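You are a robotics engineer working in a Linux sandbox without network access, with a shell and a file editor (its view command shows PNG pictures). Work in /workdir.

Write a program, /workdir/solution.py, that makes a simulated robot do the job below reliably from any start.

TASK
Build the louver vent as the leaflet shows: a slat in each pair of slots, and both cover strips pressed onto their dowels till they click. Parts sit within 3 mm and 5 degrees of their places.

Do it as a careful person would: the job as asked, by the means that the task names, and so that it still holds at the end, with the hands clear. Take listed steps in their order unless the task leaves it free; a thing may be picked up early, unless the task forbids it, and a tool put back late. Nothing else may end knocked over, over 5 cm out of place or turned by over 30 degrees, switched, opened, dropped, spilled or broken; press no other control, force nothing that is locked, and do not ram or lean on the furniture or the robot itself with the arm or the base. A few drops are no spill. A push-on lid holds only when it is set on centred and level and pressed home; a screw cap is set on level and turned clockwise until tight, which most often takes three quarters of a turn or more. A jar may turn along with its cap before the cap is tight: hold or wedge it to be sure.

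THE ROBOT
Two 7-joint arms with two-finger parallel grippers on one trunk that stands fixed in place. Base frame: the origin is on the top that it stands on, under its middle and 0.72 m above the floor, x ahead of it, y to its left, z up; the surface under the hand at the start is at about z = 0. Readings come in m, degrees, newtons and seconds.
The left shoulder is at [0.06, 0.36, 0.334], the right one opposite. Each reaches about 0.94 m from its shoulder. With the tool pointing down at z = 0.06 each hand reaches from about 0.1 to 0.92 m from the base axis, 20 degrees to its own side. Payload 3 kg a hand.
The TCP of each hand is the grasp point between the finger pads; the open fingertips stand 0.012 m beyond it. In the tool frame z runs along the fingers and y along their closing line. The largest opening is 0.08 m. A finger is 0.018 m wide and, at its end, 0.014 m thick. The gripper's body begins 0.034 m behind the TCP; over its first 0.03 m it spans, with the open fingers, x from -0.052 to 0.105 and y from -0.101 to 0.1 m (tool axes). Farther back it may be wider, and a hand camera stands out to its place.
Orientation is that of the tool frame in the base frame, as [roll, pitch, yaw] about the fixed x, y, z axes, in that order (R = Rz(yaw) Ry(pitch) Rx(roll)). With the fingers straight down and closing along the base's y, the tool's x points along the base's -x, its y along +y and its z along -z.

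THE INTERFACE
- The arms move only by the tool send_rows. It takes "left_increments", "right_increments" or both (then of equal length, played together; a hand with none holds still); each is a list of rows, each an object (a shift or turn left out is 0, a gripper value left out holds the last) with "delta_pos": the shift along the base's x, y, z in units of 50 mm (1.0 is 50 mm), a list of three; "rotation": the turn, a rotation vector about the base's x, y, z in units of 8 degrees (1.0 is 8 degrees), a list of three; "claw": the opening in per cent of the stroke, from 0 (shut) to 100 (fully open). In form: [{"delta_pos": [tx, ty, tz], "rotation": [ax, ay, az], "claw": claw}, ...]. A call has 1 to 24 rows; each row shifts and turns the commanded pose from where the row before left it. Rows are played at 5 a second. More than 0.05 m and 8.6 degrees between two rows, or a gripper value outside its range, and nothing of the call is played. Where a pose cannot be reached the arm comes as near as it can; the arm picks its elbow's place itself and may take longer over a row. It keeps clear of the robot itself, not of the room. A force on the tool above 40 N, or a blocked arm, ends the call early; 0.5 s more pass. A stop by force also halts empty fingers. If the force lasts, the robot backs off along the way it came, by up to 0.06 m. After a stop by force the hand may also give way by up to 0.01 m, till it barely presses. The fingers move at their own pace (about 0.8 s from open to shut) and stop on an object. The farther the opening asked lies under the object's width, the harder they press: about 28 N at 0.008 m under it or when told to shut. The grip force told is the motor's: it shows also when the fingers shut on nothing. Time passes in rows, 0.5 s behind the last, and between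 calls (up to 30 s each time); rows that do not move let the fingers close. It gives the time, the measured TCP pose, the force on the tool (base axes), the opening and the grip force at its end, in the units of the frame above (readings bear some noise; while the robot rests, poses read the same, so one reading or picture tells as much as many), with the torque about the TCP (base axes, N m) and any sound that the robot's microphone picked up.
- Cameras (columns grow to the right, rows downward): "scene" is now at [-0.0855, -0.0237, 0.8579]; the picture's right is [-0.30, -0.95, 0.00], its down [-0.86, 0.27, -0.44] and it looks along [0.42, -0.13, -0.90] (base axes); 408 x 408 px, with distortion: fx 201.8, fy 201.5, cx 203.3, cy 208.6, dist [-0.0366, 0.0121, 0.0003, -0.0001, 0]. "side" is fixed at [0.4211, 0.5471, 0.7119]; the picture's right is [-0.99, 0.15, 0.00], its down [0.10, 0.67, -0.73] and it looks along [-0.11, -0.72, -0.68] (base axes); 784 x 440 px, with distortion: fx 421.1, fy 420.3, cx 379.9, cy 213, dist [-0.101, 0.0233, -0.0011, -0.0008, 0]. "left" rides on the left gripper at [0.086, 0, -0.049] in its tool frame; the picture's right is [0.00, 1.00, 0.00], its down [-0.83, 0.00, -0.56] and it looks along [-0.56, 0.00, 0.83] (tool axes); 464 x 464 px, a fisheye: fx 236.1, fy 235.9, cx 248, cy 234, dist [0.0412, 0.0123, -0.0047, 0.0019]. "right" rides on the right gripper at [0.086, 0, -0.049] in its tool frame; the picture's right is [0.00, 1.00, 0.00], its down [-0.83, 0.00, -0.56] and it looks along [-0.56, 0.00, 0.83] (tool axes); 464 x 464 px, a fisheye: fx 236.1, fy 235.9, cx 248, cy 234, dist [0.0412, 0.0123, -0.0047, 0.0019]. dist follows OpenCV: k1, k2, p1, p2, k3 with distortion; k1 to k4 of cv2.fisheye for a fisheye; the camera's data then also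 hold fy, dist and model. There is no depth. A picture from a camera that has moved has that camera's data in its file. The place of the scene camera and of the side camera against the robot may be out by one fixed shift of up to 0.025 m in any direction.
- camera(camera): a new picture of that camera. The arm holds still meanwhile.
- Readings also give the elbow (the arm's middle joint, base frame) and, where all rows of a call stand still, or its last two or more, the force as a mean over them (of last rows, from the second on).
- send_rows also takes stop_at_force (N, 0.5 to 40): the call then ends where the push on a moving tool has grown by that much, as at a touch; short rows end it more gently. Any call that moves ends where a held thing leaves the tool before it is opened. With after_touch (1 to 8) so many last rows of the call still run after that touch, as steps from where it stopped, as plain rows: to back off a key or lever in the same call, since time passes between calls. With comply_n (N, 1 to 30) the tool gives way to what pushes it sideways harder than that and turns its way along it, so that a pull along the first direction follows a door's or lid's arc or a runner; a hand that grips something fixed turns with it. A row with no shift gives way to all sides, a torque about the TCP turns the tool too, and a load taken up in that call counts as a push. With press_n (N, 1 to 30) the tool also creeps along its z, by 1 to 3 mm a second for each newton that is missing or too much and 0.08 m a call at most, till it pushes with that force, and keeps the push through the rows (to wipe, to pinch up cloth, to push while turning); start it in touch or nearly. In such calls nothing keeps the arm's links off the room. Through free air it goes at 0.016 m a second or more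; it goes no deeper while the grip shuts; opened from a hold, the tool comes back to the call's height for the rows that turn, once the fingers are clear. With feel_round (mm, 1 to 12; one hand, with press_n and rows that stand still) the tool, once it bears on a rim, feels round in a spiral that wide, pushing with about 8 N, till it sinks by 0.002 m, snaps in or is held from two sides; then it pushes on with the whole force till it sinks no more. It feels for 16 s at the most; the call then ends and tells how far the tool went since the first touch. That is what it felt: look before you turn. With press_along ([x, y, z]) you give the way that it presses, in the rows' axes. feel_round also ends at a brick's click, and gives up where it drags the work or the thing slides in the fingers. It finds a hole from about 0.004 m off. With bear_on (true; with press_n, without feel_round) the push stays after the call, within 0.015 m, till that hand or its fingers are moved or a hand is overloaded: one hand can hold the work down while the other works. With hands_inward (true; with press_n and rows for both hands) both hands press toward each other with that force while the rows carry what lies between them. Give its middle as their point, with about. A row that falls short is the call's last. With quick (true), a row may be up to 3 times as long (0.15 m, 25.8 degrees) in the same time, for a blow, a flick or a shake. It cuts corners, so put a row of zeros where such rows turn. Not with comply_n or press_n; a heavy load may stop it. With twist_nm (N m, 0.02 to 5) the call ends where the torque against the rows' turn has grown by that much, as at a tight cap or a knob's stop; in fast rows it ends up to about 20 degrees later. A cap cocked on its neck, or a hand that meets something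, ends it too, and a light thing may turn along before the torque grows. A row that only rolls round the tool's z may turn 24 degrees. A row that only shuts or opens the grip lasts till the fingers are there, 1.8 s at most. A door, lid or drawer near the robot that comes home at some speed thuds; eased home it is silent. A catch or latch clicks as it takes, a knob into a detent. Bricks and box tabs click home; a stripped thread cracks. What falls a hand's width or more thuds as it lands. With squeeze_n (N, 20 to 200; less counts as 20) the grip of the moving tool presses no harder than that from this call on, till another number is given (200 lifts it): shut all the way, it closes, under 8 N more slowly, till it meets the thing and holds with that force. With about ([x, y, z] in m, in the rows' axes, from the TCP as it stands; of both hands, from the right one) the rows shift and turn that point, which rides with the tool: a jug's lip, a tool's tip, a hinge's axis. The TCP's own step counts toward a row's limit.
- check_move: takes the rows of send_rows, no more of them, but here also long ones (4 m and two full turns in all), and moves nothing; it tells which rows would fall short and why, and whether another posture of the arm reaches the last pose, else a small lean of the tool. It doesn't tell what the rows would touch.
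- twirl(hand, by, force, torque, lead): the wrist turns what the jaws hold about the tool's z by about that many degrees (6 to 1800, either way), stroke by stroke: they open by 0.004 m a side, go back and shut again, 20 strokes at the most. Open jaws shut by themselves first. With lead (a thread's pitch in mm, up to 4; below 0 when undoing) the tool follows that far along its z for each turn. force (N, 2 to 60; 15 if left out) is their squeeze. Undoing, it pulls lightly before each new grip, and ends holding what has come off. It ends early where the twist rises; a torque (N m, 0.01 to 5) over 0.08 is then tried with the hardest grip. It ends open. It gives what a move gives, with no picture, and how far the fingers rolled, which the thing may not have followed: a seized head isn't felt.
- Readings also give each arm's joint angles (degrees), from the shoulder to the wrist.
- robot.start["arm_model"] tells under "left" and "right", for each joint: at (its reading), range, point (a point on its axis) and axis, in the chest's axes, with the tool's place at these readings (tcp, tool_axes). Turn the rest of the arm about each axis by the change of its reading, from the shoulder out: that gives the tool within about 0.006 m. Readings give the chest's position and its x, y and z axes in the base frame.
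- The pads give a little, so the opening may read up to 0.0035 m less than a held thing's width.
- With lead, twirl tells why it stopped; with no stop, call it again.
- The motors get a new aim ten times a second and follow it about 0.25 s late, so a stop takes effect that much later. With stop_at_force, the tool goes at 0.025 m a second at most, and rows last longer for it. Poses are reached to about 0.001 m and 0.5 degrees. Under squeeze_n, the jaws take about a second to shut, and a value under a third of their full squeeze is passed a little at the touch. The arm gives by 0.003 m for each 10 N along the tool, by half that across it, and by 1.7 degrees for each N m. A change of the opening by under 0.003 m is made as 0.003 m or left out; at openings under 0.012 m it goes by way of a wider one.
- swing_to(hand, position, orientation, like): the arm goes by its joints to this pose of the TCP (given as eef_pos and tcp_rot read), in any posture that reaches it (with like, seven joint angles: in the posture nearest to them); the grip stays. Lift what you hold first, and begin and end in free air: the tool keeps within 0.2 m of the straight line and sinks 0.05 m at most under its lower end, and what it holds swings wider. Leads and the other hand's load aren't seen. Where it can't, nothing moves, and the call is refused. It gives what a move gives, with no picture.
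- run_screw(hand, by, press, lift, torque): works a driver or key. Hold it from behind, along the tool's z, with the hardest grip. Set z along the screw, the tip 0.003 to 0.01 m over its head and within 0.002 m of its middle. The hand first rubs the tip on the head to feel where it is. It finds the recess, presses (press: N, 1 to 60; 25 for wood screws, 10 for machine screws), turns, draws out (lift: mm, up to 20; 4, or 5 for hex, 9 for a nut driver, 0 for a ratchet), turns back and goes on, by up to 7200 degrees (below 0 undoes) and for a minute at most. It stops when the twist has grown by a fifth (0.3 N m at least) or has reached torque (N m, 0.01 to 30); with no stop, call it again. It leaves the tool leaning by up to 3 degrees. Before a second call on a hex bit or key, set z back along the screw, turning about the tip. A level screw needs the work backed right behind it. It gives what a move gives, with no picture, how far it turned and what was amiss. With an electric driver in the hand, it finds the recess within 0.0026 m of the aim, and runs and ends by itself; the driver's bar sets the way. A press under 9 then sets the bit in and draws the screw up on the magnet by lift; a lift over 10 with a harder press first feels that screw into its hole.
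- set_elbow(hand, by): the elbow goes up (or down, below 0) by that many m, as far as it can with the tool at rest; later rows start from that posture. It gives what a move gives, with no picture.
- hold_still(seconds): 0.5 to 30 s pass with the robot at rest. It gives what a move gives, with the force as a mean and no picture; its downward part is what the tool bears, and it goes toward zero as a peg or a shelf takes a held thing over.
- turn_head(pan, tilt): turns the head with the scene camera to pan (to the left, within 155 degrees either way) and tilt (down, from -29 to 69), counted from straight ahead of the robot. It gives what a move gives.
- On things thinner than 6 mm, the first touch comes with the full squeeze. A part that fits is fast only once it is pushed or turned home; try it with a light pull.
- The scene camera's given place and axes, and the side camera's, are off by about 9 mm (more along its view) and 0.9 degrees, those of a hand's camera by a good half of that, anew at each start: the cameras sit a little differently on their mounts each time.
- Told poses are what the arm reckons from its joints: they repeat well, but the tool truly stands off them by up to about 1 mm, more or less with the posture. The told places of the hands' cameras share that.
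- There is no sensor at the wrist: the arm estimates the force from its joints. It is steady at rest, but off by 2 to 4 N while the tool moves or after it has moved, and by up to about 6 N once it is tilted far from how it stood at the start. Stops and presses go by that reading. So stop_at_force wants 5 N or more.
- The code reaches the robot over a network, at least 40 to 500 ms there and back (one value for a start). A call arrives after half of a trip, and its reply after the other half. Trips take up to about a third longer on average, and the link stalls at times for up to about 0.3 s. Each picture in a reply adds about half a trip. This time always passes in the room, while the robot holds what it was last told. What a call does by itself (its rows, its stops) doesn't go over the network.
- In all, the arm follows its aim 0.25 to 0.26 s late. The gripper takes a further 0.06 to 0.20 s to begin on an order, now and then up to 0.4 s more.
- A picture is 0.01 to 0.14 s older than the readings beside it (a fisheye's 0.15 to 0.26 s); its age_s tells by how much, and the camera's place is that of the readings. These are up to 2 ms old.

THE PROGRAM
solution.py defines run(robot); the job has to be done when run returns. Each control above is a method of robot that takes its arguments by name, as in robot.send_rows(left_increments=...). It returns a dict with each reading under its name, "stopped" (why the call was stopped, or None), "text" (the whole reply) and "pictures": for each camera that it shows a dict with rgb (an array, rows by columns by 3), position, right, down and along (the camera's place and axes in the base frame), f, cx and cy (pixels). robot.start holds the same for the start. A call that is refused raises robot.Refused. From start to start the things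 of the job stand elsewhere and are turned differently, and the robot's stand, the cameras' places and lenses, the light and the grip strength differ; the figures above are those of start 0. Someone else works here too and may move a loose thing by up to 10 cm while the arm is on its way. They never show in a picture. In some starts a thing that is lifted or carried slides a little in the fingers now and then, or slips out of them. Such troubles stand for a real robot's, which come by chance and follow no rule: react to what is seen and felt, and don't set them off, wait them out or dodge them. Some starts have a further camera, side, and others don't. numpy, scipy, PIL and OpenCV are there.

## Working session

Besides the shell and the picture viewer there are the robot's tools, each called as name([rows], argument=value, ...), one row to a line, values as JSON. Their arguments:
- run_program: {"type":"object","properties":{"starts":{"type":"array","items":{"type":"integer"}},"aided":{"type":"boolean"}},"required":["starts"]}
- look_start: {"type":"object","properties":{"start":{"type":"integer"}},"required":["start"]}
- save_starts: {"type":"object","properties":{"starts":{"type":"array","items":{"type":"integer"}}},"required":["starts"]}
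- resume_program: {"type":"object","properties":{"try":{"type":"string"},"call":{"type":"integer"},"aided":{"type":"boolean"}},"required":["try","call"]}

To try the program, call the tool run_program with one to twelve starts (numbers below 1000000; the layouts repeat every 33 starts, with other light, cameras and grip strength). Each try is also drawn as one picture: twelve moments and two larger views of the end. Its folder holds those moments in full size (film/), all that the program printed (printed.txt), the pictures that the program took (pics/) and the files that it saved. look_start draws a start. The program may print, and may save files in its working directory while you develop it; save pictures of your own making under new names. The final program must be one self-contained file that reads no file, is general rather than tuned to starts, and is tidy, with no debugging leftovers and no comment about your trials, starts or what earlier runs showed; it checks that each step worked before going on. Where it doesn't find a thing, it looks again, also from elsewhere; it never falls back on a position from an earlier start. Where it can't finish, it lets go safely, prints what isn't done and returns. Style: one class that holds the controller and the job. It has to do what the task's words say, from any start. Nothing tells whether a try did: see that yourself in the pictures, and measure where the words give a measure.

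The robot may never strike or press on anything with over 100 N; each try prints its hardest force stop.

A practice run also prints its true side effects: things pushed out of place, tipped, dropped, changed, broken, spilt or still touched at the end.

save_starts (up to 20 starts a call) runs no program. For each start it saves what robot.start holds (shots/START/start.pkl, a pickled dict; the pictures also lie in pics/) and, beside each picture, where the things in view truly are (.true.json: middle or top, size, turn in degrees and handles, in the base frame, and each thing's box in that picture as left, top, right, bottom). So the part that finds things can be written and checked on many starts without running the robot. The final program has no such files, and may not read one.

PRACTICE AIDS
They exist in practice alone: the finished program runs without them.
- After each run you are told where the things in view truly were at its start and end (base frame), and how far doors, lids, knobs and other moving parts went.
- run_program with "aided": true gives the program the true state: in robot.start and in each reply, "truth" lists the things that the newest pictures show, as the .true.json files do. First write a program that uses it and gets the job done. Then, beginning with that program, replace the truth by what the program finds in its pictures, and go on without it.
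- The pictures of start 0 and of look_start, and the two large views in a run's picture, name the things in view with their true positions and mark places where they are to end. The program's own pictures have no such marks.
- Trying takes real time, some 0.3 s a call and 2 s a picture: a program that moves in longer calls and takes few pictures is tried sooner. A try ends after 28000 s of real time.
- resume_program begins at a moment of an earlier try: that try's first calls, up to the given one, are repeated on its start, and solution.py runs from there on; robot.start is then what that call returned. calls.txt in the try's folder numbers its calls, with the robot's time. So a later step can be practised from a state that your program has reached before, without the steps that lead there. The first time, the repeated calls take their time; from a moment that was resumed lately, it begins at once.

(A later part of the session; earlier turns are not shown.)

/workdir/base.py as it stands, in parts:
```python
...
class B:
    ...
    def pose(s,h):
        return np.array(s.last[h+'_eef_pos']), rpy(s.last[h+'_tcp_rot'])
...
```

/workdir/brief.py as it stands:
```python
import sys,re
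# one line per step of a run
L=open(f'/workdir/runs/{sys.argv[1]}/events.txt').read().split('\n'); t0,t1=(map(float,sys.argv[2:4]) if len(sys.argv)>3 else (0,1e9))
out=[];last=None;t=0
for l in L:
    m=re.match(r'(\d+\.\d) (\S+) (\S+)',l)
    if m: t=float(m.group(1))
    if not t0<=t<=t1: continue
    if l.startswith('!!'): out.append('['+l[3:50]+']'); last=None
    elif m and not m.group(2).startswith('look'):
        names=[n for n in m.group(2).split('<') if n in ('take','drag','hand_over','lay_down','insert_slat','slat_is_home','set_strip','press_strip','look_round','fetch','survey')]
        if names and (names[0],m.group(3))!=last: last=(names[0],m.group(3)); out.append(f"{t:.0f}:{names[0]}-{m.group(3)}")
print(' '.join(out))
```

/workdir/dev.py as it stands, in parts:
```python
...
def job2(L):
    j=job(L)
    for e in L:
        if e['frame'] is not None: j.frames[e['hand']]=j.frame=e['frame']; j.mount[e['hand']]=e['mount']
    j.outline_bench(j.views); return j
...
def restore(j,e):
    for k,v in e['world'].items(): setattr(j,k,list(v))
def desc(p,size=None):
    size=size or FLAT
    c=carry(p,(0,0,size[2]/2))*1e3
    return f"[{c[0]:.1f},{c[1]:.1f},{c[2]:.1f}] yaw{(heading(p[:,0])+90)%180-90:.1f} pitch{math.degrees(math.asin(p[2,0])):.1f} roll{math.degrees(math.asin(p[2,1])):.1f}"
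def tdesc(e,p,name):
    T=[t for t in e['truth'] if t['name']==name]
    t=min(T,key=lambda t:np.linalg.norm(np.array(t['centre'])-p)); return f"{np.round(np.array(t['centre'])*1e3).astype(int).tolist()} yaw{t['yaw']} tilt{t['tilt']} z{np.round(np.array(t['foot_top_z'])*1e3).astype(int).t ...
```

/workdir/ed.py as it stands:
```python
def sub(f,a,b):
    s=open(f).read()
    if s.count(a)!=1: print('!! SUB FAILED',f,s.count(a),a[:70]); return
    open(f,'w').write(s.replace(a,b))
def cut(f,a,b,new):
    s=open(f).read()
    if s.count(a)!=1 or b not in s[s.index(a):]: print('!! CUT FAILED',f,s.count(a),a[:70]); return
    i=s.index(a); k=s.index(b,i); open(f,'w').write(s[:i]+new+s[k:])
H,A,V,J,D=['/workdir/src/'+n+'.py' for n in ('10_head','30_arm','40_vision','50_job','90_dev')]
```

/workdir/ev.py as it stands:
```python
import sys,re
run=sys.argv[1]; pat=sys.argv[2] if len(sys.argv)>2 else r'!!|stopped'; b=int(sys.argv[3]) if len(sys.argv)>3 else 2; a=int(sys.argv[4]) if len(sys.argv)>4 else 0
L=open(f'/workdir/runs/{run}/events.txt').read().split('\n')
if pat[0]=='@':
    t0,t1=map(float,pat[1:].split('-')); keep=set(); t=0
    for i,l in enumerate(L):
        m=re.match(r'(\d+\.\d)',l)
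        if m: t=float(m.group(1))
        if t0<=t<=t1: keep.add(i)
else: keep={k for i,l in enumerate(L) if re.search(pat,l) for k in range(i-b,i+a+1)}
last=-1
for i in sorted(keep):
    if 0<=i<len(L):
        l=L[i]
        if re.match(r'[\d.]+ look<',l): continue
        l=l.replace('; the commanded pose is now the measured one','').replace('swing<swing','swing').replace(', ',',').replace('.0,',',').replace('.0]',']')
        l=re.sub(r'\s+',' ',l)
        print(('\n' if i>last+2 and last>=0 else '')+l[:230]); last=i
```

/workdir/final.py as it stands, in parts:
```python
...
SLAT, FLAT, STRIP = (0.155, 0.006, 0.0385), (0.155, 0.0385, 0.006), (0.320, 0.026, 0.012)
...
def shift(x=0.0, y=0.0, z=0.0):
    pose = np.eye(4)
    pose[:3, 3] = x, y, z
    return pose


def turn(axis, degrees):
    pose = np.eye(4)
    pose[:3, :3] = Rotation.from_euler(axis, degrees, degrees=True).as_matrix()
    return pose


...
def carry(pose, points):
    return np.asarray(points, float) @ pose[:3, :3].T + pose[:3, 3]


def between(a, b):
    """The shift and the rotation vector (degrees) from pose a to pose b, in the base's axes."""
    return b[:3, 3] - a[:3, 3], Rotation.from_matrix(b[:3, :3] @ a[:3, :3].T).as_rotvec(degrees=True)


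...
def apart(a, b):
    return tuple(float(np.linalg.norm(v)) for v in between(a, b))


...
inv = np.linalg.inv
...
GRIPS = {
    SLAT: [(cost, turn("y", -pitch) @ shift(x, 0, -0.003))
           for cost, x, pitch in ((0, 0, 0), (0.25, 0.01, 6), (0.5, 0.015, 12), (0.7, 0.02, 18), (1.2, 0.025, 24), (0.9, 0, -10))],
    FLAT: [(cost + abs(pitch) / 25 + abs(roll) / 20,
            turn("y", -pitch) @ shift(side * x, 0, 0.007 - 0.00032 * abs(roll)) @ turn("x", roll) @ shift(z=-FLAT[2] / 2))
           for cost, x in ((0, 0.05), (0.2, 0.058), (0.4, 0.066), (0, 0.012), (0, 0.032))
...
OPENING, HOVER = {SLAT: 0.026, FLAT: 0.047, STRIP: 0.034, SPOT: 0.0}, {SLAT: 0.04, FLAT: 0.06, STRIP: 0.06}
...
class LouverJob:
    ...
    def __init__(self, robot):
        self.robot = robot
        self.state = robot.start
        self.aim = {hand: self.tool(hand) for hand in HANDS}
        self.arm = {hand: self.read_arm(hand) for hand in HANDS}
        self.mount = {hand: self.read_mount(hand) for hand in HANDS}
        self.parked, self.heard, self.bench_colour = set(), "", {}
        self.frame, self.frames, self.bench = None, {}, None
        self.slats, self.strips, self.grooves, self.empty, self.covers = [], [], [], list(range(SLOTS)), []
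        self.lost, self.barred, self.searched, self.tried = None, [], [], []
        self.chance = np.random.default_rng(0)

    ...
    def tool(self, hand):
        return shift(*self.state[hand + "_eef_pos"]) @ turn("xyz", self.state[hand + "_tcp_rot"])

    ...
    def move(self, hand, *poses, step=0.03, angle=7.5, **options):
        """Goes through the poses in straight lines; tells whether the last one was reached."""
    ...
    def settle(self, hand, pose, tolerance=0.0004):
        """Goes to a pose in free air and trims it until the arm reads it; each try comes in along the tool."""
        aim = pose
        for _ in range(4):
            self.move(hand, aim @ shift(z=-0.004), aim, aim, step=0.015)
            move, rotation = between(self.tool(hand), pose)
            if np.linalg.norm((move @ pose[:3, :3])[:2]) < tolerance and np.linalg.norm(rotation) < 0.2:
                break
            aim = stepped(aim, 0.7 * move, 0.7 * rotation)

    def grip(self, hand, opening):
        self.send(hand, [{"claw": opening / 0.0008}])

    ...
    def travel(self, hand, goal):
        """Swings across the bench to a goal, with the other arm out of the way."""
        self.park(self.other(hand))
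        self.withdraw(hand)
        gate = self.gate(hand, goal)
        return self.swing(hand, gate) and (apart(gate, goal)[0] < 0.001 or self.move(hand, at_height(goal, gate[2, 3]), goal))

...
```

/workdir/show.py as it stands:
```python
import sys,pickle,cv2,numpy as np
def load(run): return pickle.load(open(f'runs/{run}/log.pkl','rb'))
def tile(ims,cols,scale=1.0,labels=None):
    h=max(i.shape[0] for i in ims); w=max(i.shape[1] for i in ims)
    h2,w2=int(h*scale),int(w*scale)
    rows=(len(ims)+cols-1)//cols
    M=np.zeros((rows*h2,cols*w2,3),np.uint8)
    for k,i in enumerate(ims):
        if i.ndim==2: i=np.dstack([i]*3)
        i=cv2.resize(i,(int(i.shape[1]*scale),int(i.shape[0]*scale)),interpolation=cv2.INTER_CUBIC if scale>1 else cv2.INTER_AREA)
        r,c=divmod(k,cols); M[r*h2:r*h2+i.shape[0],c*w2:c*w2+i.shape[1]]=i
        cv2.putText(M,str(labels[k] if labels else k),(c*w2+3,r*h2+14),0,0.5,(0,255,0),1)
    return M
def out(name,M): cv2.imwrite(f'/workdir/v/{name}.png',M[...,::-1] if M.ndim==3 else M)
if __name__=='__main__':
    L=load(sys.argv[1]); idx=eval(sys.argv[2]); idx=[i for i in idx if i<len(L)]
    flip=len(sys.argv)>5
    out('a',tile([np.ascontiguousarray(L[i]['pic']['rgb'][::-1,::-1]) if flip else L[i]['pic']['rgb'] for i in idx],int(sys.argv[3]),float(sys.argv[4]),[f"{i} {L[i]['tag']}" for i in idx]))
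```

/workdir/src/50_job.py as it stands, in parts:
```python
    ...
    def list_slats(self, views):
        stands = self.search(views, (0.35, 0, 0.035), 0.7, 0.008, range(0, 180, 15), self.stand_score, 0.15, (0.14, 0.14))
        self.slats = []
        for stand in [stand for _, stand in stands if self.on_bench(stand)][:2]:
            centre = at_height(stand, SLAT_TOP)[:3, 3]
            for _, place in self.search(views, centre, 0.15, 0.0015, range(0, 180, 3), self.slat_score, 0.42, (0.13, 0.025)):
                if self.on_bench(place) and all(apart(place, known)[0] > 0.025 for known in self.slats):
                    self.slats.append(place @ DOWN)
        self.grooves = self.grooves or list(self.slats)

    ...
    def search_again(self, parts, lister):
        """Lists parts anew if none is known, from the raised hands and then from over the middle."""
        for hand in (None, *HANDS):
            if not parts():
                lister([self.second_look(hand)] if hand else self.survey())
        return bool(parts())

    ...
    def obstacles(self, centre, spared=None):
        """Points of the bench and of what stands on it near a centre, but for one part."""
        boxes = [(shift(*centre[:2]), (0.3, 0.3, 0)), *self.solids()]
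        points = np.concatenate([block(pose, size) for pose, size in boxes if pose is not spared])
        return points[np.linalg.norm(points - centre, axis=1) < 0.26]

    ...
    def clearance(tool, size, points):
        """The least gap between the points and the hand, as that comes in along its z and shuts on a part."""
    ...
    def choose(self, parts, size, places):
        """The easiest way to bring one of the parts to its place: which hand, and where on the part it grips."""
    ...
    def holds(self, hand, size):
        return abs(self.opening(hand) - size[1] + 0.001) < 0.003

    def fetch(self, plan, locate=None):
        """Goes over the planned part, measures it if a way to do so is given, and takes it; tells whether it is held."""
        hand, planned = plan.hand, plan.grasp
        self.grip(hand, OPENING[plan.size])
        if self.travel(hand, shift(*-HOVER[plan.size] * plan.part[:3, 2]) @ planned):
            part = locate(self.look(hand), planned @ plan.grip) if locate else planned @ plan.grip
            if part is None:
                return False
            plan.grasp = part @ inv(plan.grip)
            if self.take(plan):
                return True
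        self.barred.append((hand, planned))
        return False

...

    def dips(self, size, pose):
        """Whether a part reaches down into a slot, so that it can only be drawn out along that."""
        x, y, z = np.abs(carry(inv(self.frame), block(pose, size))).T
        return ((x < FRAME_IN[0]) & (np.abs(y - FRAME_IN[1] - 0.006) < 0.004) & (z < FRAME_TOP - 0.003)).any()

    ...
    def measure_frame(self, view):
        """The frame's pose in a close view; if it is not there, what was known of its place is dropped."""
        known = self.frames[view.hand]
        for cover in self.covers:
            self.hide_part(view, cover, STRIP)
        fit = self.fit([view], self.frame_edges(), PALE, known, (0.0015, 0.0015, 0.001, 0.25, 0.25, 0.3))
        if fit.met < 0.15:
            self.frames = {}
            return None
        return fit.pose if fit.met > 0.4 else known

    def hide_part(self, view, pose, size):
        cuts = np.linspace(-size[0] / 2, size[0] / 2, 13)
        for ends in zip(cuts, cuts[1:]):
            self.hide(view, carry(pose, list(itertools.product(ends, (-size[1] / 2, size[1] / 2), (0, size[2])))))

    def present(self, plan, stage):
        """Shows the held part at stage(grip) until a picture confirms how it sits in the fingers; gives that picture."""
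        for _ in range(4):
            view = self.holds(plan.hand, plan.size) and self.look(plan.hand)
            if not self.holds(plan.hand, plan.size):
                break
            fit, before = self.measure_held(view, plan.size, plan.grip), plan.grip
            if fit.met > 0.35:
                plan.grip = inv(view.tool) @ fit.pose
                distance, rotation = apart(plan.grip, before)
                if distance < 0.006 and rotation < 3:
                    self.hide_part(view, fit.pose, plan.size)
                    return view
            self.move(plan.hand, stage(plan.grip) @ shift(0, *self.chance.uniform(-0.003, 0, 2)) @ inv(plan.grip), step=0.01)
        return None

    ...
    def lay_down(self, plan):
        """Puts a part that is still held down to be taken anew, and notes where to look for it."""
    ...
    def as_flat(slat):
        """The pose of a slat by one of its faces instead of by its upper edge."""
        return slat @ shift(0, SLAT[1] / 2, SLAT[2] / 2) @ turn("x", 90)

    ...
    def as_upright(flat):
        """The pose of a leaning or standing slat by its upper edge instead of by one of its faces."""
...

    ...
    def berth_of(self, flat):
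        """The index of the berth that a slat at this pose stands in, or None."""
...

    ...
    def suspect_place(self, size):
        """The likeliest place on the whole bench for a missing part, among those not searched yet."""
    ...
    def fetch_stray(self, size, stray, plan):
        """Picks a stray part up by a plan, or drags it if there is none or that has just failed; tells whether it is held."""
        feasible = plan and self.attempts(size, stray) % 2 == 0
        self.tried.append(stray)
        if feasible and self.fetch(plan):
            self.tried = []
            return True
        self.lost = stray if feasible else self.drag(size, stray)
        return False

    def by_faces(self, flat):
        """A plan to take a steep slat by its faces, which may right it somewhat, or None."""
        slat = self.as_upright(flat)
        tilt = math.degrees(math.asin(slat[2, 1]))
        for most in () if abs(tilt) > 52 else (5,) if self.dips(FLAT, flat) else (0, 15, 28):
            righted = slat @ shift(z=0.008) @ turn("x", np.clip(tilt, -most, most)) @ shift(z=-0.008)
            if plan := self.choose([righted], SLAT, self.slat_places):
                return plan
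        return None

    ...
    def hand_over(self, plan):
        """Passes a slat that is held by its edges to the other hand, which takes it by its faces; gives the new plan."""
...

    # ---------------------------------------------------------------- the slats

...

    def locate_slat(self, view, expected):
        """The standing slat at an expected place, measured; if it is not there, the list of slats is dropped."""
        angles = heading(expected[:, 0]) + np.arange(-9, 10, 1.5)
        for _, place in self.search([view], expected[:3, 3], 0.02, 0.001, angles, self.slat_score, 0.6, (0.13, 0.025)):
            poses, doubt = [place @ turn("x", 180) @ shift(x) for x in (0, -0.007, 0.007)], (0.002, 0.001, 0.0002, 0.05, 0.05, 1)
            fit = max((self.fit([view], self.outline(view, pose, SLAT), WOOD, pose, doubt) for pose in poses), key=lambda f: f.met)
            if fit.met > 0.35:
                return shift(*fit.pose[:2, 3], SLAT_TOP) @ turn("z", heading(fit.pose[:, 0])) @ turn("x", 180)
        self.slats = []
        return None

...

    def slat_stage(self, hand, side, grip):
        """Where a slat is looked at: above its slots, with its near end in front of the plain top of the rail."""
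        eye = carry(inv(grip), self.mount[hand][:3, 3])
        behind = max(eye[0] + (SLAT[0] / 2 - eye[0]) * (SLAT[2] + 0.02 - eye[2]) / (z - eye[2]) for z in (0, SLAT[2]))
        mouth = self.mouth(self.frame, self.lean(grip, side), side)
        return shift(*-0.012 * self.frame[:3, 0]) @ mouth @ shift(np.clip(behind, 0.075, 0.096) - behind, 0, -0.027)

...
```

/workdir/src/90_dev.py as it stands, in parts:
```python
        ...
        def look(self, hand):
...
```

run_program(starts=[28,10,3], aided=true)

```text
start 28: the program ran to its end; ended at 1304 s after 789 calls; force stops 2, the hardest at 46 N; side effects: none; picture: runs/029_start28/film.png
truly, at the start (base frame, m): louver slat middle [0.099, 0.158, 0.031], turned -46.0 degrees; louver slat middle [0.127, 0.129, 0.031], turned -46.0 degrees; louver slat middle [0.155, 0.1, 0.031], turned -46.0 degrees; louver slat middle [0.182, 0.071, 0.031], turned -46.0 degrees; louver slat middle [0.571, -0.313, 0.031], turned -18.0 degrees; louver slat middle [0.609, -0.326, 0.031], turned -18.0 degrees; louver slat middle [0.647, -0.338, 0.031], turned -18.0 degrees; louver slat middle [0.685, -0.35, 0.031], turned -18.0 degrees; louver slat middle [0.723, -0.363, 0.031], turned -18.0 degrees; cover strip middle [0.123, -0.194, 0.006], turned 166.0 degrees; cover strip middle [0.314, -0.194, 0.006], turned -47.0 degrees; leaflet middle [0.618, 0.09, 0.133], turned -44.0 degrees; louver frame middle [0.407, -0.06, 0.023], turned -45.0 degrees; slat stand middle [0.647, -0.338, 0.012], turned 72.0 degrees
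truly, at the end (base frame, m): louver slat middle [0.099, 0.158, 0.031], turned -46.0 degrees; louver slat middle [0.127, 0.129, 0.031], turned -46.0 degrees; louver slat middle [0.406, -0.06, 0.02], turned 135.0 degrees; louver slat middle [0.426, -0.08, 0.02], turned -45.0 degrees; louver slat middle [0.485, -0.139, 0.02], turned 135.0 degrees; louver slat middle [0.64, -0.223, 0.026], turned -40.0 degrees; louver slat middle [0.465, -0.119, 0.02], turned -45.0 degrees; louver slat middle [0.445, -0.1, 0.02], turned -45.0 degrees; louver slat middle [0.74, -0.315, 0.031], turned -40.0 degrees; cover strip middle [0.123, -0.194, 0.006], turned 166.0 degrees; cover strip middle [0.314, -0.194, 0.006], turned -47.0 degrees
Not finished, time: 4 slats and 2 cover strips are not in place.
empty [5, 6, 7, 8] covers 0 forced 4 80s sweep x; 209s sweep x; 254s HIT move<settle<take; 257s HIT move<take<fetch; 258s take x; 306s take x; 329s drag; 375s drag

start 10: the program ran to its end; ended at 1303 s after 915 calls; force stops 1, the hardest at 40 N; side effects: lv slat8 is still touched; picture: runs/029_start10/film.png
truly, at the start (base frame, m): louver slat middle [0.446, 0.251, 0.031], turned -74.0 degrees; louver slat middle [0.456, 0.213, 0.031], turned -74.0 degrees; louver slat middle [0.467, 0.174, 0.031], turned -74.0 degrees; louver slat middle [0.478, 0.136, 0.031], turned -74.0 degrees; louver slat middle [0.505, -0.435, 0.031], turned -115.0 degrees; louver slat middle [0.489, -0.471, 0.031], turned -115.0 degrees; louver slat middle [0.472, -0.508, 0.031], turned -115.0 degrees; louver slat middle [0.455, -0.544, 0.031], turned -115.0 degrees; louver slat middle [0.438, -0.58, 0.031], turned -115.0 degrees; cover strip middle [0.112, -0.136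, 0.006], turned -77.0 degrees; cover strip middle [0.223, -0.091, 0.006], turned -86.0 degrees; leaflet middle [0.651, -0.129, 0.133], turned -94.0 degrees; louver frame middle [0.395, -0.13, 0.023], turned -90.0 degrees; slat stand middle [0.462, 0.194, 0.012], turned 16.0 degrees; slat stand middle [0.472, -0.508, 0.012], turned -25.0 degrees
truly, at the end (base frame, m): louver slat middle [0.394, -0.073, 0.02], turned 90.0 degrees; louver slat middle [0.395, -0.101, 0.02], turned -90.0 degrees; louver slat middle [0.395, -0.129, 0.02], turned -90.0 degrees; louver slat middle [0.395, -0.157, 0.02], turned -90.0 degrees; louver slat middle [0.394, -0.241, 0.02], turned -90.0 degrees; louver slat middle [0.395, -0.213, 0.02], turned -90.0 degrees; louver slat middle [0.394, -0.185, 0.02], turned -90.0 degrees; louver slat middle [0.395, -0.045, 0.02], turned -90.0 degrees; louver slat middle [0.324, -0.359, 0.484], turned 90.0 degrees; cover strip middle [0.112, -0.136, 0.006], turned -77.0 degrees; cover strip middle [0.223, -0.091, 0.006], turned -86.0 degrees
Not finished, time: 1 slats and 2 cover strips are not in place.
empty [8] covers 0 forced 8 94s sweep x; 113s drag; 218s sweep x; 300s entered x; 492s sweep x; 579s sweep x; 627s take x; 649s drag

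start 3: the program ran to its end; ended at 74 s after 64 calls; force stops 0; side effects: none; picture: runs/029_start3/film.png
truly, at the start (base frame, m): louver slat middle [0.384, 0.471, 0.031], turned -108.0 degrees; louver slat middle [0.372, 0.433, 0.031], turned -108.0 degrees; louver slat middle [0.36, 0.395, 0.031], turned -108.0 degrees; louver slat middle [0.348, 0.357, 0.031], turned -108.0 degrees; louver slat middle [0.459, -0.213, 0.031], turned -90.0 degrees; louver slat middle [0.459, -0.253, 0.031], turned -90.0 degrees; louver slat middle [0.458, -0.293, 0.031], turned -90.0 degrees; louver slat middle [0.458, -0.333, 0.031], turned -90.0 degrees; louver slat middle [0.458, -0.373, 0.031], turned -90.0 degrees; cover strip middle [0.141, 0.124, 0.006], turned -92.0 degrees; cover strip middle [0.264, 0.09, 0.006], turned -81.0 degrees; leaflet middle [0.696, 0.084, 0.133], turned -89.0 degrees; slat stand middle [0.458, -0.293, 0.012], turned 0.0 degrees; folding rule middle [0.73, -0.4, 0.017], turned -80.0 degrees; louver frame middle [0.445, 0.07, 0.023], turned -90.0 degrees; slat stand middle [0.366, 0.414, 0.012], turned -18.0 degrees
truly, at the end (base frame, m): louver slat middle [0.384, 0.471, 0.031], turned -108.0 degrees; louver slat middle [0.372, 0.433, 0.031], turned -108.0 degrees; louver slat middle [0.36, 0.395, 0.031], turned -108.0 degrees; louver slat middle [0.348, 0.357, 0.031], turned -108.0 degrees; louver slat middle [0.445, -0.044, 0.039], turned -81.0 degrees; louver slat middle [0.459, -0.253, 0.031], turned -90.0 degrees; louver slat middle [0.458, -0.293, 0.031], turned -90.0 degrees; louver slat middle [0.458, -0.333, 0.031], turned -90.0 degrees; louver slat middle [0.458, -0.373, 0.031], turned -90.0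 degrees; cover strip middle [0.141, 0.124, 0.006], turned -92.0 degrees; cover strip middle [0.264, 0.09, 0.006], turned -81.0 degrees; slat stand middle [0.458, -0.293, 0.012], turned 0.0 degrees; louver frame middle [0.445, 0.07, 0.023], turned -90.0 degrees; leaflet middle [0.696, 0.084, 0.133], turned -89.0 degrees; folding rule middle [0.73, -0.4, 0.017], turned -80.0 degrees
Traceback (most recent call last):
  File "solution.py", line 1448, in run
    try: job.run()
         ~~~~~~~^^
  File "solution.py", line 1329, in run
    self.build_slats()
    ~~~~~~~~~~~~~~~~^^
  File "solution.py", line 1216, in build_slats
    plan = self.fetch_slat() if self.lost is None else self.recover_slat()
                                                       ~~~~~~~~~~~~~~~~~^^
  File "solution.py", line 1081, in recover_slat
    elif self.fetch_stray(FLAT, flat, plan := self.by_faces(flat) or self.choose([flat], FLAT, self.flat_places)):
                                              ~~~~~~~~~~~~~^^^^^^
  File "solution.py", line 1033, in by_faces
    tilt = math.degrees(math.asin(slat[2, 1]))
                        ~~~~~~~~~^^^^^^^^^^^^
ValueError: math domain error
empty [0, 1, 2, 3, 4, 5, 6, 7, 8] covers 0 forced 1 56s sweep x
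```

```bash
cd /workdir; python3 - <<'E'
from ed import *
sub(J,"math.degrees(math.asin(slat[2, 1]))","math.degrees(math.atan2(slat[2, 1], -slat[2, 2]))")
E
cat > st.py <<'E'
from dev import *
for run in sys.argv[1:]:
    L=load(run); j=job2(L); last=None
    for i,e in enumerate(L):
        if 'stray' in e:
            size,c,p=e['stray']; t=e['state']['clock']
            if p is None: print(run,i,f'{t:.0f}s','none', np.round(c[:3,3]*1e3)); continue
            restore(j,e); T=[t for x in L[max(i-3,0):i+1] for t in x['truth'] or []]
            print(run[4:],i,f'{t:.0f}s',desc(p,size),'b',size==FLAT and j.berth_of(p),'|',tdesc(dict(truth=T[::-1]),carry(p,(0,0,size[2]/2)),'louver slat' if size==FLAT else 'cover strip') if T else '')
E
sed -i 's/math.asin(p\[2,0\])/math.asin(np.clip(p[2,0],-1,1))/; s/math.asin(p\[2,1\])/math.asin(np.clip(p[2,1],-1,1))/' dev.py
python3 st.py 029_start28 029_start10; python3 brief.py 029_start28 40 1400 | sed 's/fetch-. //g; s/slat_is_home/home/g; s/insert_slat/ins/g; s/look_round/LR/g'
```

```text
start28 14 104s [513.7,-169.0,39.0] yaw44.9 pitch0.0 roll0.0 b None | [514, -169, 39] yaw122.0 tilt90 z[36, 42]
start28 24 234s [621.3,-323.3,27.5] yaw70.1 pitch0.6 roll-0.8 b None | [623, -324, 27] yaw-90.0 tilt90 z[24, 30]
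start28 28 281s [547.2,-182.3,40.9] yaw45.0 pitch0.0 roll-57.4 b None | [485, -139, 20] yaw135.0 tilt45 z[4, 36]
start28 32 329s [621.3,-323.5,27.0] yaw70.0 pitch1.2 roll-0.6 b None | [623, -324, 27] yaw-124.0 tilt90 z[24, 30]
start28 36 375s [616.7,-315.4,28.0] yaw71.2 pitch-0.0 roll2.9 b None | [617, -316, 27] yaw165.0 tilt90 z[24, 30]
start28 40 423s [599.5,-303.4,28.3] yaw71.9 pitch0.6 roll-46.1 b None | [600, -304, 26] yaw-18.0 tilt50 z[11, 40]
start28 44 468s [607.3,-287.6,27.1] yaw67.3 pitch-0.5 roll-44.8 b None | [609, -287, 26] yaw-23.0 tilt50 z[11, 40]
start28 48 516s [618.2,-272.5,25.7] yaw63.7 pitch-0.7 roll-44.7 b None | [620, -272, 26] yaw-27.0 tilt50 z[11, 40]
start28 52 559s [618.4,-267.2,26.2] yaw62.7 pitch-1.2 roll-45.3 b None | [620, -266, 26] yaw-27.0 tilt50 z[11, 40]
start28 56 602s [619.1,-263.5,26.9] yaw62.0 pitch-1.1 roll-44.9 b None | [620, -263, 26] yaw-28.0 tilt50 z[11, 40]
start28 60 648s [619.2,-261.0,26.7] yaw61.6 pitch-1.0 roll-45.7 b None | [621, -260, 26] yaw-29.0 tilt50 z[11, 40]
start28 64 694s [619.1,-255.8,25.8] yaw61.1 pitch-1.0 roll-44.3 b None | [620, -255, 26] yaw-29.0 tilt50 z[11, 40]
start28 68 739s [636.6,-218.6,24.1] yaw51.4 pitch-0.5 roll-41.5 b None | [638, -219, 26] yaw-39.0 tilt50 z[11, 40]
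start28 72 784s [636.4,-217.7,25.8] yaw51.4 pitch-0.8 roll-45.7 b None | [638, -217, 26] yaw-39.0 tilt50 z[11, 40]
start28 76 828s [636.7,-216.6,26.1] yaw51.3 pitch-0.5 roll-46.0 b None | [638, -216, 26] yaw-39.0 tilt50 z[11, 40]
start28 80 876s [638.0,-223.0,24.6] yaw50.6 pitch0.2 roll-41.5 b None | [639, -223, 26] yaw-39.0 tilt50 z[11, 40]
start28 84 923s [679.1,-262.6,32.8] yaw50.3 pitch0.3 roll-85.5 b None | [679, -262, 31] yaw-39.0 tilt9 z[12, 51]
start28 99 1083s [424.7,-79.8,17.9] yaw45.1 pitch0.3 roll-44.7 b 0 | [426, -80, 20] yaw-45.0 tilt45 z[4, 36]
start28 104 1146s [359.5,-14.5,39.0] yaw43.0 pitch0.0 roll0.0 b None | [360, -15, 39] yaw-123.0 tilt90 z[36, 42]
start10 18 113s [396.2,-457.7,24.6] yaw-23.2 pitch7.1 roll51.3 b None | [397, -458, 23] yaw-108.0 tilt42 z[-1, 48]
start10 22 150s [378.1,-441.8,22.4] yaw-27.0 pitch5.6 roll41.5 b None | [378, -440, 22] yaw-111.0 tilt47 z[-1, 44]
start10 30 239s [395.1,-236.2,39.0] yaw-5.8 pitch0.0 roll0.0 b None | [395, -235, 39] yaw-76.0 tilt90 z[36, 42]
start10 37 326s [308.7,-129.4,55.3] yaw89.6 pitch1.0 roll-88.8 b None | [308, -129, 55] yaw180.0 tilt180 z[36, 75]
start10 45 403s [478.6,134.0,32.3] yaw15.8 pitch-2.2 roll-86.0 b 6 | [479, 136, 31] yaw-74.0 tilt0 z[12, 51]
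start10 52 457s [478.6,133.7,32.7] yaw15.3 pitch-1.9 roll-85.9 b 6 | [479, 136, 31] yaw-75.0 tilt0 z[12, 51]
start10 59 515s [396.0,-113.2,55.8] yaw-1.3 pitch-0.4 roll-83.1 b None | [396, -110, 55] yaw-90.0 tilt0 z[36, 75]
start10 67 600s [393.0,92.7,14.7] yaw-6.4 pitch6.9 roll2.0 b None | [393, 94, 14] yaw-65.0 tilt80 z[0, 28]
start10 71 649s [392.6,93.7,14.9] yaw-7.0 pitch5.7 roll7.9 b None | [393, 94, 14] yaw-65.0 tilt80 z[0, 28]
start10 75 690s [386.2,98.1,10.9] yaw-5.0 pitch1.2 roll-28.5 b None | [386, 99, 10] yaw85.0 tilt115 z[-1, 21]
start10 79 729s [375.9,107.1,11.8] yaw-7.4 pitch5.2 roll4.5 b None | [375, 107, 10] yaw14.0 tilt92 z[0, 20]
start10 83 779s [307.8,-130.7,39.0] yaw89.5 pitch0.0 roll0.0 b None | [307, -130, 39] yaw1.0 tilt90 z[36, 42]
start10 94 912s [452.6,217.1,33.2] yaw13.2 pitch-1.1 roll-85.2 b 6 | [453, 219, 31] yaw-77.0 tilt0 z[12, 51]
start10 105 1011s [391.4,142.8,20.0] yaw-13.7 pitch10.2 roll-2.1 b None | [390, 143, 20] yaw-15.0 tilt90 z[0, 40]
start10 112 1101s [308.9,-129.6,55.0] yaw89.8 pitch0.1 roll-89.1 b None | [308, -129, 55] yaw0.0 tilt180 z[36, 75]
start10 127 1245s [394.1,-108.5,39.0] yaw-0.9 pitch0.0 roll0.0 b None | [394, -108, 39] yaw113.0 tilt90 z[36, 42]
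55:61:take-r [forced drop] [sweep x] 81:LR-r [stray#14] 113:123:take-l 139:hand_over-l 143:hand_over-r 152:hand_over-l 160:hand_over-r 166:ins-r 182:home-r 185:193:take-r [forced drop] [sweep x] 211:LR-r [stray#24] 243:250:take-r [HIT move<settle<take] 256:take-r [HIT move<take<fetch] 258:take-r [take x] 260:LR-r [stray#28] 289:295:take-r [take x] 307:LR-r [stray#32] [drag] 338:drag-r 352:LR-r [stray#36] [drag] 385:drag-r 399:LR-r [stray#40] [drag] 433:drag-r 446:LR-r [stray#44] [drag] 479:drag-r 492:LR-r [stray#48] [drag] 524:drag-r 537:LR-r [stray#52] [drag] 567:drag-r 580:LR-r [stray#56] [drag] 611:drag-r 624:LR-r [stray#60] [drag] 658:drag-r 671:LR-r [stray#64] [drag] 703:drag-r 716:LR-r [stray#68] [drag] 748:drag-r 762:LR-r [stray#72] [drag] 793:drag-r 806:LR-r [stray#76] 837:843:take-r [take x] 854:LR-r [stray#80] [drag] 888:drag-r 901:LR-r [stray#84] 936:942:take-r 955:ins-r 972:home-r 975:[locate_slat x] 986:survey-r 992:999:take-r 1013:ins-r 1027:home-r 1030:1038:take-r 1057:ins-r [forced drop] 1059:ins-r 1061:LR-r [stray#99] 1095:1104:take-r [forced drop] [sweep x] 1124:LR-r [stray#104] 1158:1168:take-l 1184:hand_over-r 1194:hand_over-l 1202:hand_over-r 1207:ins-r 1224:home-r 1227:[locate_slat x] 1239:survey-r 1244:[locate_slat x] 1255:survey-r 1260:[locate_slat x] 1271:survey-r 1277:[locate_slat x] 1288:survey-r 1293:[locate_slat x] 1304:survey-r
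```

```bash
cd /workdir && python3 brief.py 029_start10 40 1400 | sed 's/fetch-. //g; s/slat_is_home/home/g; s/insert_slat/ins/g; s/look_round/LR/g'
```

```text
43:49:take-r 61:ins-r 75:home-r 77:84:take-r [forced drop] [sweep x] 95:LR-r [stray#18] [drag] 122:drag-r 133:LR-r [stray#22] 159:165:take-r 179:ins-r 193:home-r 196:202:take-r [forced drop] [sweep x] 220:LR-r [stray#30] 249:258:take-l 273:hand_over-r 281:hand_over-l 287:hand_over-r 291:ins-r [forced miss [0. 4.] 0.00] 293:ins-r [entered x] 301:ins-r 307:lay_down-r 314:LR-r [stray#37] 335:342:take-l 354:ins-l 364:home-l 367:374:take-l [forced drop] 384:LR-l [stray#45] 413:survey-l 417:424:take-l [forced drop] 434:LR-l [stray#52] 467:survey-l 471:478:take-l [forced drop] [sweep x] 493:LR-r [stray#59] 523:528:take-r 540:ins-r 554:home-r 556:563:take-r [forced drop] [sweep x] 580:LR-r [stray#67] 608:619:take-l [take x] 628:LR-l [stray#71] [drag] 657:drag-r [HIT bear<drag<fetch_stray] 671:drag-r 672:LR-r [stray#75] [drag] 698:drag-r 710:LR-r [stray#79] 737:745:take-r [hand_over x] 756:lay_down-r 767:LR-r [stray#83] 789:797:take-l 814:hand_over-r 822:hand_over-l 827:hand_over-r 831:ins-r 843:home-r 845:853:take-r 866:ins-r [forced miss [ 0. -4.] 0.00] 869:ins-r [entered x] 876:ins-r 882:lay_down-r 890:LR-l [stray#94] 925:survey-l 929:936:take-r 951:ins-r 961:home-r 964:972:take-r [forced drop] [sweep x] 989:LR-r [stray#105] 1022:1033:take-l 1051:hand_over-r 1059:hand_over-l 1065:hand_over-r 1069:ins-r [entered x] 1076:ins-r 1083:lay_down-r 1089:LR-r [stray#112] 1113:1120:take-l 1132:ins-l 1145:home-l 1148:1157:take-r 1174:ins-r 1184:home-r 1186:[locate_slat x] 1196:survey-r 1200:1207:take-r [forced drop] [sweep x] 1225:LR-r [stray#127] 1257:1266:take-l 1283:hand_over-l 1285:hand_over-r 1293:hand_over-l 1299:hand_over-r
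```

```bash
cd /workdir && python3 ev.py 029_start28 @243-260 | cut -c1-220; cat > t5.py <<'E'
from dev import *
L=load('029_start28')
ims=[L[i]['pic']['rgb'] for i in (21,22,24,37,38,40)]
out('a',tile(ims,3,1.0,[21,22,24,37,38,40]))
E
python3 t5.py
```

```text
243.2 grip<fetch<fetch_stray r [700.6,-302.9,159.7] [179.9,-19.9,-134.9] F=[0.3,1.2,1.2] o=0.0471 q=[8,37,0,89,-13,71,-31] 
244.7 move<withdraw<travel r [673.9,-328.4,160.3] [179.9,-19.8,-134.9] F=[2.7,1.2,0.1] o=0.0471 q=[6,32,0,98,-13,67,-32] 
246.6 swing<travel<fetch r [628.8,-283.5,124.8] [-179.2,-0.6,-109.9] F=[-0.8,-1.2,1.4] o=0.0471 q=[7,22,1,123,-2,35,-60] 
248.0 move<travel<fetch r [637.7,-274.9,94.5] [-179.2,-0.7,-110] F=[0.5,-0.1,1.3] o=0.0471 q=[7,27,1,120,-3,33,-59] 
249.5 move<take<fetch r [639.6,-276.3,61.5] [-178.9,-0.6,-110] F=[-0.6,0.4,4] o=0.0471 q=[7,31,1,119,-3,29,-59] 
251.0 move<settle<take r [640,-276.2,61.2] [-178.4,-0.7,-110] F=[-0.3,-0.1,9.8] o=0.0471 q=[8,31,1,119,-4,28,-59] 
252.5 move<settle<take r [640.8,-275.8,61.3] [-178.3,-0.8,-110.1] F=[-1.5,-0.4,18.7] o=0.0471 q=[8,31,1,119,-4,28,-58] 
253.9 move<settle<take r [641.6,-275.7,61.7] [-178.3,-0.1,-109.5] F=[0.9,0.9,2.1] o=0.0471 q=[7,31,2,119,-4,28,-59] ['stopped in row 3 (right hand): the force on the tool passed its limit at 46 N (the readings are from a
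!! HIT move<settle<take
255.6 move<settle<take r [639,-274,60.6] [-178.6,-0.3,-110] F=[0,1.5,37.4] o=0.0471 q=[7,31,2,120,-4,28,-59] 
256.8 move<take<fetch r [641.1,-274.5,61.1] [-177.5,-0.3,-110] F=[0.1,1.8,3.4] o=0.0471 q=[8,31,1,120,-4,27,-58] ['stopped in row 2 (right hand): the force on the tool passed its limit at 46 N (the readings are from afte
!! HIT move<take<fetch
258.3 move<take<fetch r [640.3,-274.5,89.7] [-178.3,-0.3,-110.1] F=[1.7,1.6,-0.6] o=0.0471 q=[7,28,2,120,-4,31,-59] 
!! take x
259.8 move<withdraw<look_round r [629.5,-284.5,124] [-178.2,-0.2,-110.1] F=[0.7,0.4,-0.8] o=0.0471 q=[6,22,2,123,-3,33,-60] 
```

View /workdir/v/a.png

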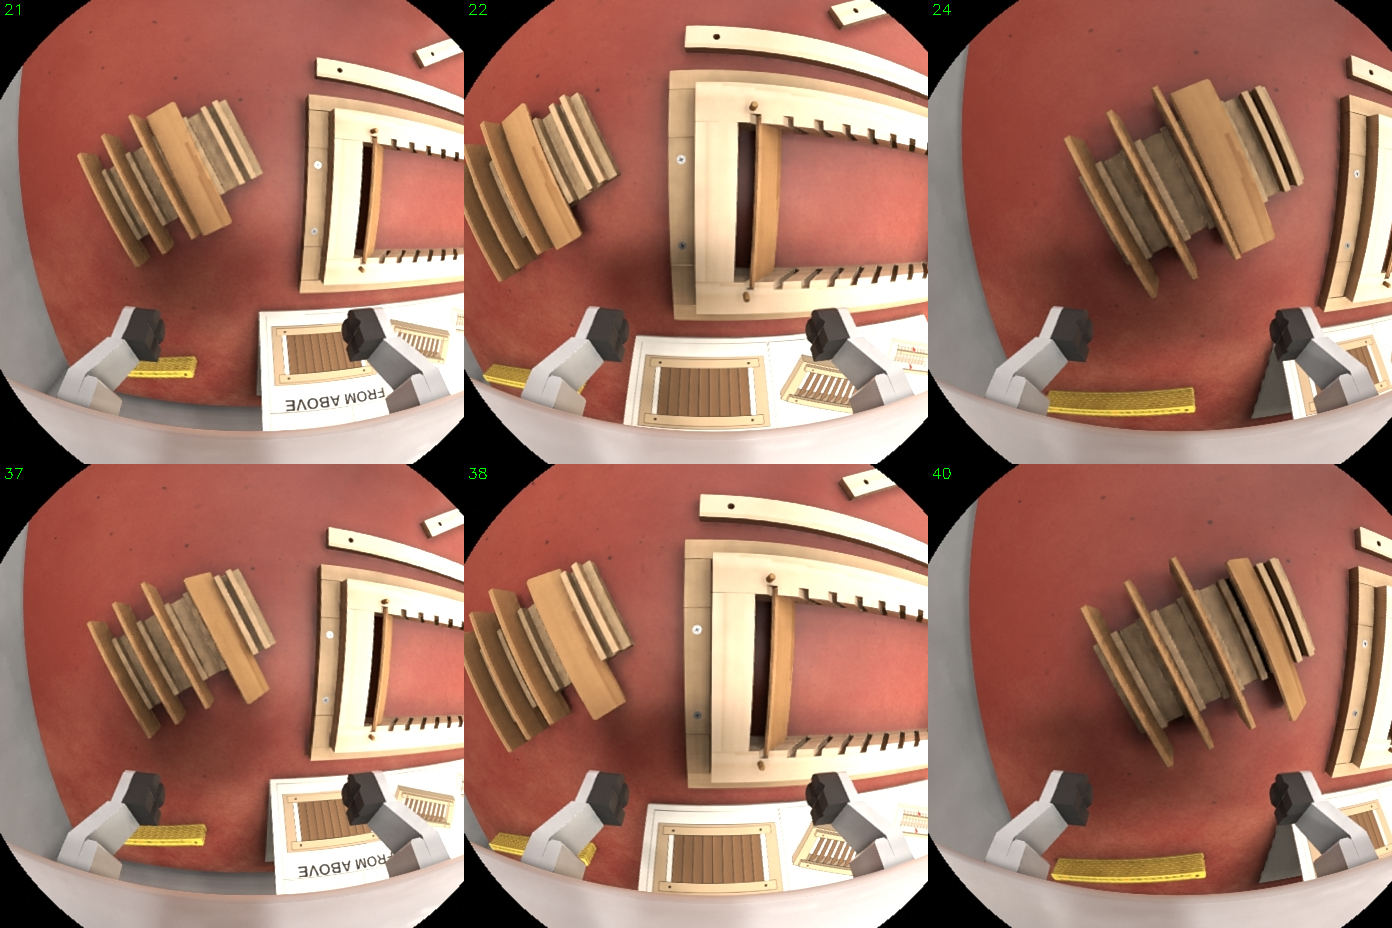

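```bash
cd /workdir && cat > t5.py <<'E'
from dev import *
L=load('029_start28'); j=job2(L)
for k in (24,40):
    e=L[k]; restore(j,e); flat=e['stray'][2]
    print('slats',[desc(s,SLAT) for s in j.slats]); print('grooves',[desc(s,SLAT) for s in j.grooves])
slat=j.as_upright(flat); tilt=math.degrees(math.atan2(slat[2,1],-slat[2,2])); print(tilt,slat[:3,3])
for most in (0,15,28,36):
    r=slat@shift(z=0.008)@turn('x',np.clip(tilt,-most,most))@shift(z=-0.008); pts=j.obstacles(r[:3,3],r)
    print(most,[round(j.clearance(r@turn('z',f)@inv(g),SLAT,pts)*1e3,1) for _,g in GRIPS[SLAT] for f in (0,180)])
e=L[-3]; print([desc(s,SLAT) for x in L[-9:] for s in x['world']['slats']]); print([(x['tag'],len(x['fits'])) for x in L[-9:]])
E
python3 t5.py
```

```text
slats ['[637.5,-337.8,31.2] yaw72.0 pitch0.0 roll0.0', '[711.7,-361.9,31.2] yaw72.0 pitch0.0 roll0.0', '[674.6,-349.8,31.2] yaw72.0 pitch0.0 roll0.0', '[182.8,80.3,31.2] yaw45.0 pitch0.0 roll0.0', '[155.1,108.7,31.2] yaw42.0 pitch0.0 roll0.0', '[127.9,136.7,31.2] yaw42.0 pitch0.0 roll0.0', '[102.2,163.0,31.2] yaw45.0 pitch0.0 roll0.0']
grooves ['[600.4,-325.7,31.2] yaw72.0 pitch0.0 roll0.0', '[637.5,-337.8,31.2] yaw72.0 pitch0.0 roll0.0', '[711.7,-361.9,31.2] yaw72.0 pitch0.0 roll0.0', '[561.9,-313.2,31.2] yaw72.0 pitch0.0 roll0.0', '[674.6,-349.8,31.2] yaw72.0 pitch0.0 roll0.0', '[182.8,80.3,31.2] yaw45.0 pitch0.0 roll0.0', '[155.1,108.7,31.2] yaw42.0 pitch0.0 roll0.0', '[127.9,136.7,31.2] yaw42.0 pitch0.0 roll0.0', '[102.2,163.0,31.2] yaw45.0 pitch0.0 roll0.0']
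slats ['[637.5,-337.8,31.2] yaw72.0 pitch0.0 roll0.0', '[711.7,-361.9,31.2] yaw72.0 pitch0.0 roll0.0', '[674.6,-349.8,31.2] yaw72.0 pitch0.0 roll0.0', '[182.8,80.3,31.2] yaw45.0 pitch0.0 roll0.0', '[155.1,108.7,31.2] yaw42.0 pitch0.0 roll0.0', '[127.9,136.7,31.2] yaw42.0 pitch0.0 roll0.0', '[102.2,163.0,31.2] yaw45.0 pitch0.0 roll0.0']
grooves ['[600.4,-325.7,31.2] yaw72.0 pitch0.0 roll0.0', '[637.5,-337.8,31.2] yaw72.0 pitch0.0 roll0.0', '[711.7,-361.9,31.2] yaw72.0 pitch0.0 roll0.0', '[561.9,-313.2,31.2] yaw72.0 pitch0.0 roll0.0', '[674.6,-349.8,31.2] yaw72.0 pitch0.0 roll0.0', '[182.8,80.3,31.2] yaw45.0 pitch0.0 roll0.0', '[155.1,108.7,31.2] yaw42.0 pitch0.0 roll0.0', '[127.9,136.7,31.2] yaw42.0 pitch0.0 roll0.0', '[102.2,163.0,31.2] yaw45.0 pitch0.0 roll0.0']
43.916125349352846 [ 0.61 -0.31  0.04]
0 [np.float64(-28.7), np.float64(-28.7), np.float64(-28.8), np.float64(-28.5), np.float64(-29.2), np.float64(-29.1), np.float64(-31.2), np.float64(-29.6), np.float64(-31.5), np.float64(-32.4), np.float64(-28.6), np.float64(-28.9)]
15 [np.float64(-12.6), np.float64(-12.6), np.float64(-14.5), np.float64(-14.2), np.float64(-16.4), np.float64(-15.9), np.float64(-19.8), np.float64(-18.4), np.float64(-21.7), np.float64(-21.5), np.float64(-15.8), np.float64(-15.9)]
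28 [np.float64(-4.3), np.float64(-4.3), np.float64(-4.7), np.float64(-4.2), np.float64(-5.4), np.float64(-4.2), np.float64(-7.0), np.float64(-6.5), np.float64(-7.4), np.float64(-9.7), np.float64(-4.4), np.float64(-4.3)]
36 [np.float64(-1.3), np.float64(-1.3), np.float64(-1.3), np.float64(-1.3), np.float64(-1.4), np.float64(-1.3), np.float64(-1.4), np.float64(-1.3), np.float64(-2.3), np.float64(-2.3), np.float64(-1.3), np.float64(-1.3)]
['[729.9,-311.4,31.2] yaw54.0 pitch0.0 roll0.0', '[610.7,-214.1,31.2] yaw78.0 pitch0.0 roll0.0', '[636.3,-229.0,31.2] yaw51.0 pitch0.0 roll0.0', '[649.5,-254.6,31.2] yaw27.0 pitch0.0 roll0.0', '[699.7,-274.6,31.2] yaw51.0 pitch0.0 roll0.0', '[129.8,135.6,31.2] yaw42.0 pitch0.0 roll0.0', '[102.4,161.5,31.2] yaw42.0 pitch0.0 roll0.0', '[729.9,-311.4,31.2] yaw54.0 pitch0.0 roll0.0', '[610.7,-214.1,31.2] yaw78.0 pitch0.0 roll0.0', '[699.7,-274.6,31.2] yaw51.0 pitch0.0 roll0.0', '[652.2,-253.3,31.2] yaw27.0 pitch0.0 roll0.0', '[634.3,-231.7,31.3] yaw48.0 pitch0.0 roll0.0', '[128.7,134.6,31.2] yaw42.0 pitch0.0 roll0.0', '[102.5,162.6,31.2] yaw45.0 pitch0.0 roll0.0', '[729.9,-311.4,31.2] yaw54.0 pitch0.0 roll0.0', '[636.3,-229.0,31.2] yaw51.0 pitch0.0 roll0.0', '[610.4,-215.5,31.2] yaw78.0 pitch0.0 roll0.0', '[699.7,-274.6,31.2] yaw51.0 pitch0.0 roll0.0', '[651.5,-251.9,31.2] yaw27.0 pitch0.0 roll0.0', '[129.8,135.6,31.2] yaw42.0 pitch0.0 roll0.0', '[102.5,162.6,31.2] yaw45.0 pitch0.0 roll0.0']
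[('survey', 0), ('survey', 0), ('fetch', 0), ('survey', 0), ('survey', 0), ('fetch', 3), ('survey', 0), ('survey', 0), ('fetch', 0)]
```

```bash
cd /workdir && python3 - <<'E'
from ed import *
sub(A,'''            if np.linalg.norm((move @ pose[:3, :3])[:2]) < tolerance and np.linalg.norm(rotation) < 0.2:
                break
''','''            blocked = np.linalg.norm(move) > 0.003
            if blocked or np.linalg.norm((move @ pose[:3, :3])[:2]) < tolerance and np.linalg.norm(rotation) < 0.2:
                break
''')
sub(A,"self.lost, self.barred, self.searched, self.tried = None, [], [], []","self.lost, self.put_off, self.barred, self.searched, self.tried = None, [], [], [], []")
cut(J,"        hand, planned = plan.hand, plan.grasp\n","    def dips",'''        hand, part = plan.hand, plan.grasp @ plan.grip
        self.barred.append((hand, plan.grasp))
        self.grip(hand, OPENING[plan.size])
        if not self.travel(hand, shift(*-HOVER[plan.size] * part[:3, 2]) @ plan.grasp):
            return False
        if locate and (part := locate(self.look(hand), part)) is None:
            return False
        plan.grasp = part @ inv(plan.grip)
        if not self.take(plan):
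            return False
        self.barred, self.tried = [], []
        return True

    def take(self, plan):
        """Comes down on a part, shuts the fingers and lifts it; lets go again if it is not held."""
        hand, size, grasp, back = plan.hand, plan.size, plan.grasp, -plan.part[:3, 2]
        hover, near = shift(*HOVER[size] * back) @ grasp, shift(*0.021 * back) @ grasp
        if self.move(hand, hover) and self.move(hand, near, step=0.005, stop_at_force=10):
            self.settle(hand, near, 0.001)
            self.move(hand, shift(*-0.021 * back) @ self.aim[hand], step=0.005, stop_at_force=10)
        if apart(self.tool(hand), grasp)[0] < 0.0055:
            self.grip(hand, 0)
            out = shift(*0.035 * (self.frame[:3, 0] + self.frame[:3, 2])) if self.dips(size, plan.part) else shift(z=0.02)
            if self.holds(hand, size) and self.move(hand, out @ self.aim[hand], step=0.005, stop_at_force=10):
                return True
            self.grip(hand, OPENING[size])
        self.move(hand, shift(*0.03 * back) @ self.aim[hand], step=0.015)
        return False

''')
sub(J,'''            self.tried = []
            return True
''','''            return True
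''')
sub(J,"(0, 15, 28):","(0, 15, 28, 45):")
cut(J,"        elif self.fetch_stray(FLAT, flat, plan := ","    # ---------------------------------------------------------------- the slats",'''        else:
            plan = self.by_faces(flat) or self.choose([flat], FLAT, self.flat_places)
            hemmed_in = plan is None and any(apart(flat, slat)[0] < 0.09 for slat in self.slats)
            if hemmed_in and all(apart(flat, other)[0] > 0.02 for other in self.put_off):
                self.put_off.append(flat)
            elif self.fetch_stray(FLAT, flat, plan):
                if passed := plan if plan.size == SLAT else self.hand_over(plan):
                    return passed
                self.lay_down(plan)
        return None

''')
cut(J,"    def locate_slat(self","        angles =",'''    def locate_slat(self, view, expected):
        """The standing slat at an expected place, measured, or None."""
''')
cut(J,"        self.slats = []\n        return None\n\n    def fetch_slat","    def slat_stage",'''        return None

    def fetch_slat(self):
        """Takes a slat from a stand; gives the plan for it, or None. Failing, it lists them anew or looks round, by turns."""
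        plan = self.search_again(lambda: self.slats, self.list_slats) and self.choose(self.slats, SLAT, self.slat_places)
        if not plan:
            self.lost = self.put_off.pop() if self.put_off else self.suspect_place(FLAT)
            return None
        self.slats = [slat for slat in self.slats if slat is not plan.part]
        if self.fetch(plan, self.locate_slat):
            plan.groove = plan.grasp @ plan.grip
            error = shift(*between(plan.part, plan.groove)[0])
            for poses in (self.slats, self.grooves):
                poses[:] = [error @ pose if apart(pose, plan.part)[0] < 0.18 else pose for pose in poses]
            return plan
        self.tried.append(self.as_flat(plan.part))
        if len(self.tried) % 2:
            self.slats = []
        else:
            self.lost = self.tried[-1]
        return None

''')
E
grep -n "self.grooves" src/50_job.py
```

```text
84:        self.grooves = self.grooves or list(self.slats)
108:        boxes += [(at_height(groove, z), (0.1, width, z)) for groove in self.grooves for width, z in ((0.04, 0.012), (0.018, 0.024))]
292:        grooves = [groove for groove in self.grooves if all(apart(groove, slat)[0] > 0.02 for slat in self.slats)]
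507:            for poses in (self.slats, self.grooves):
```

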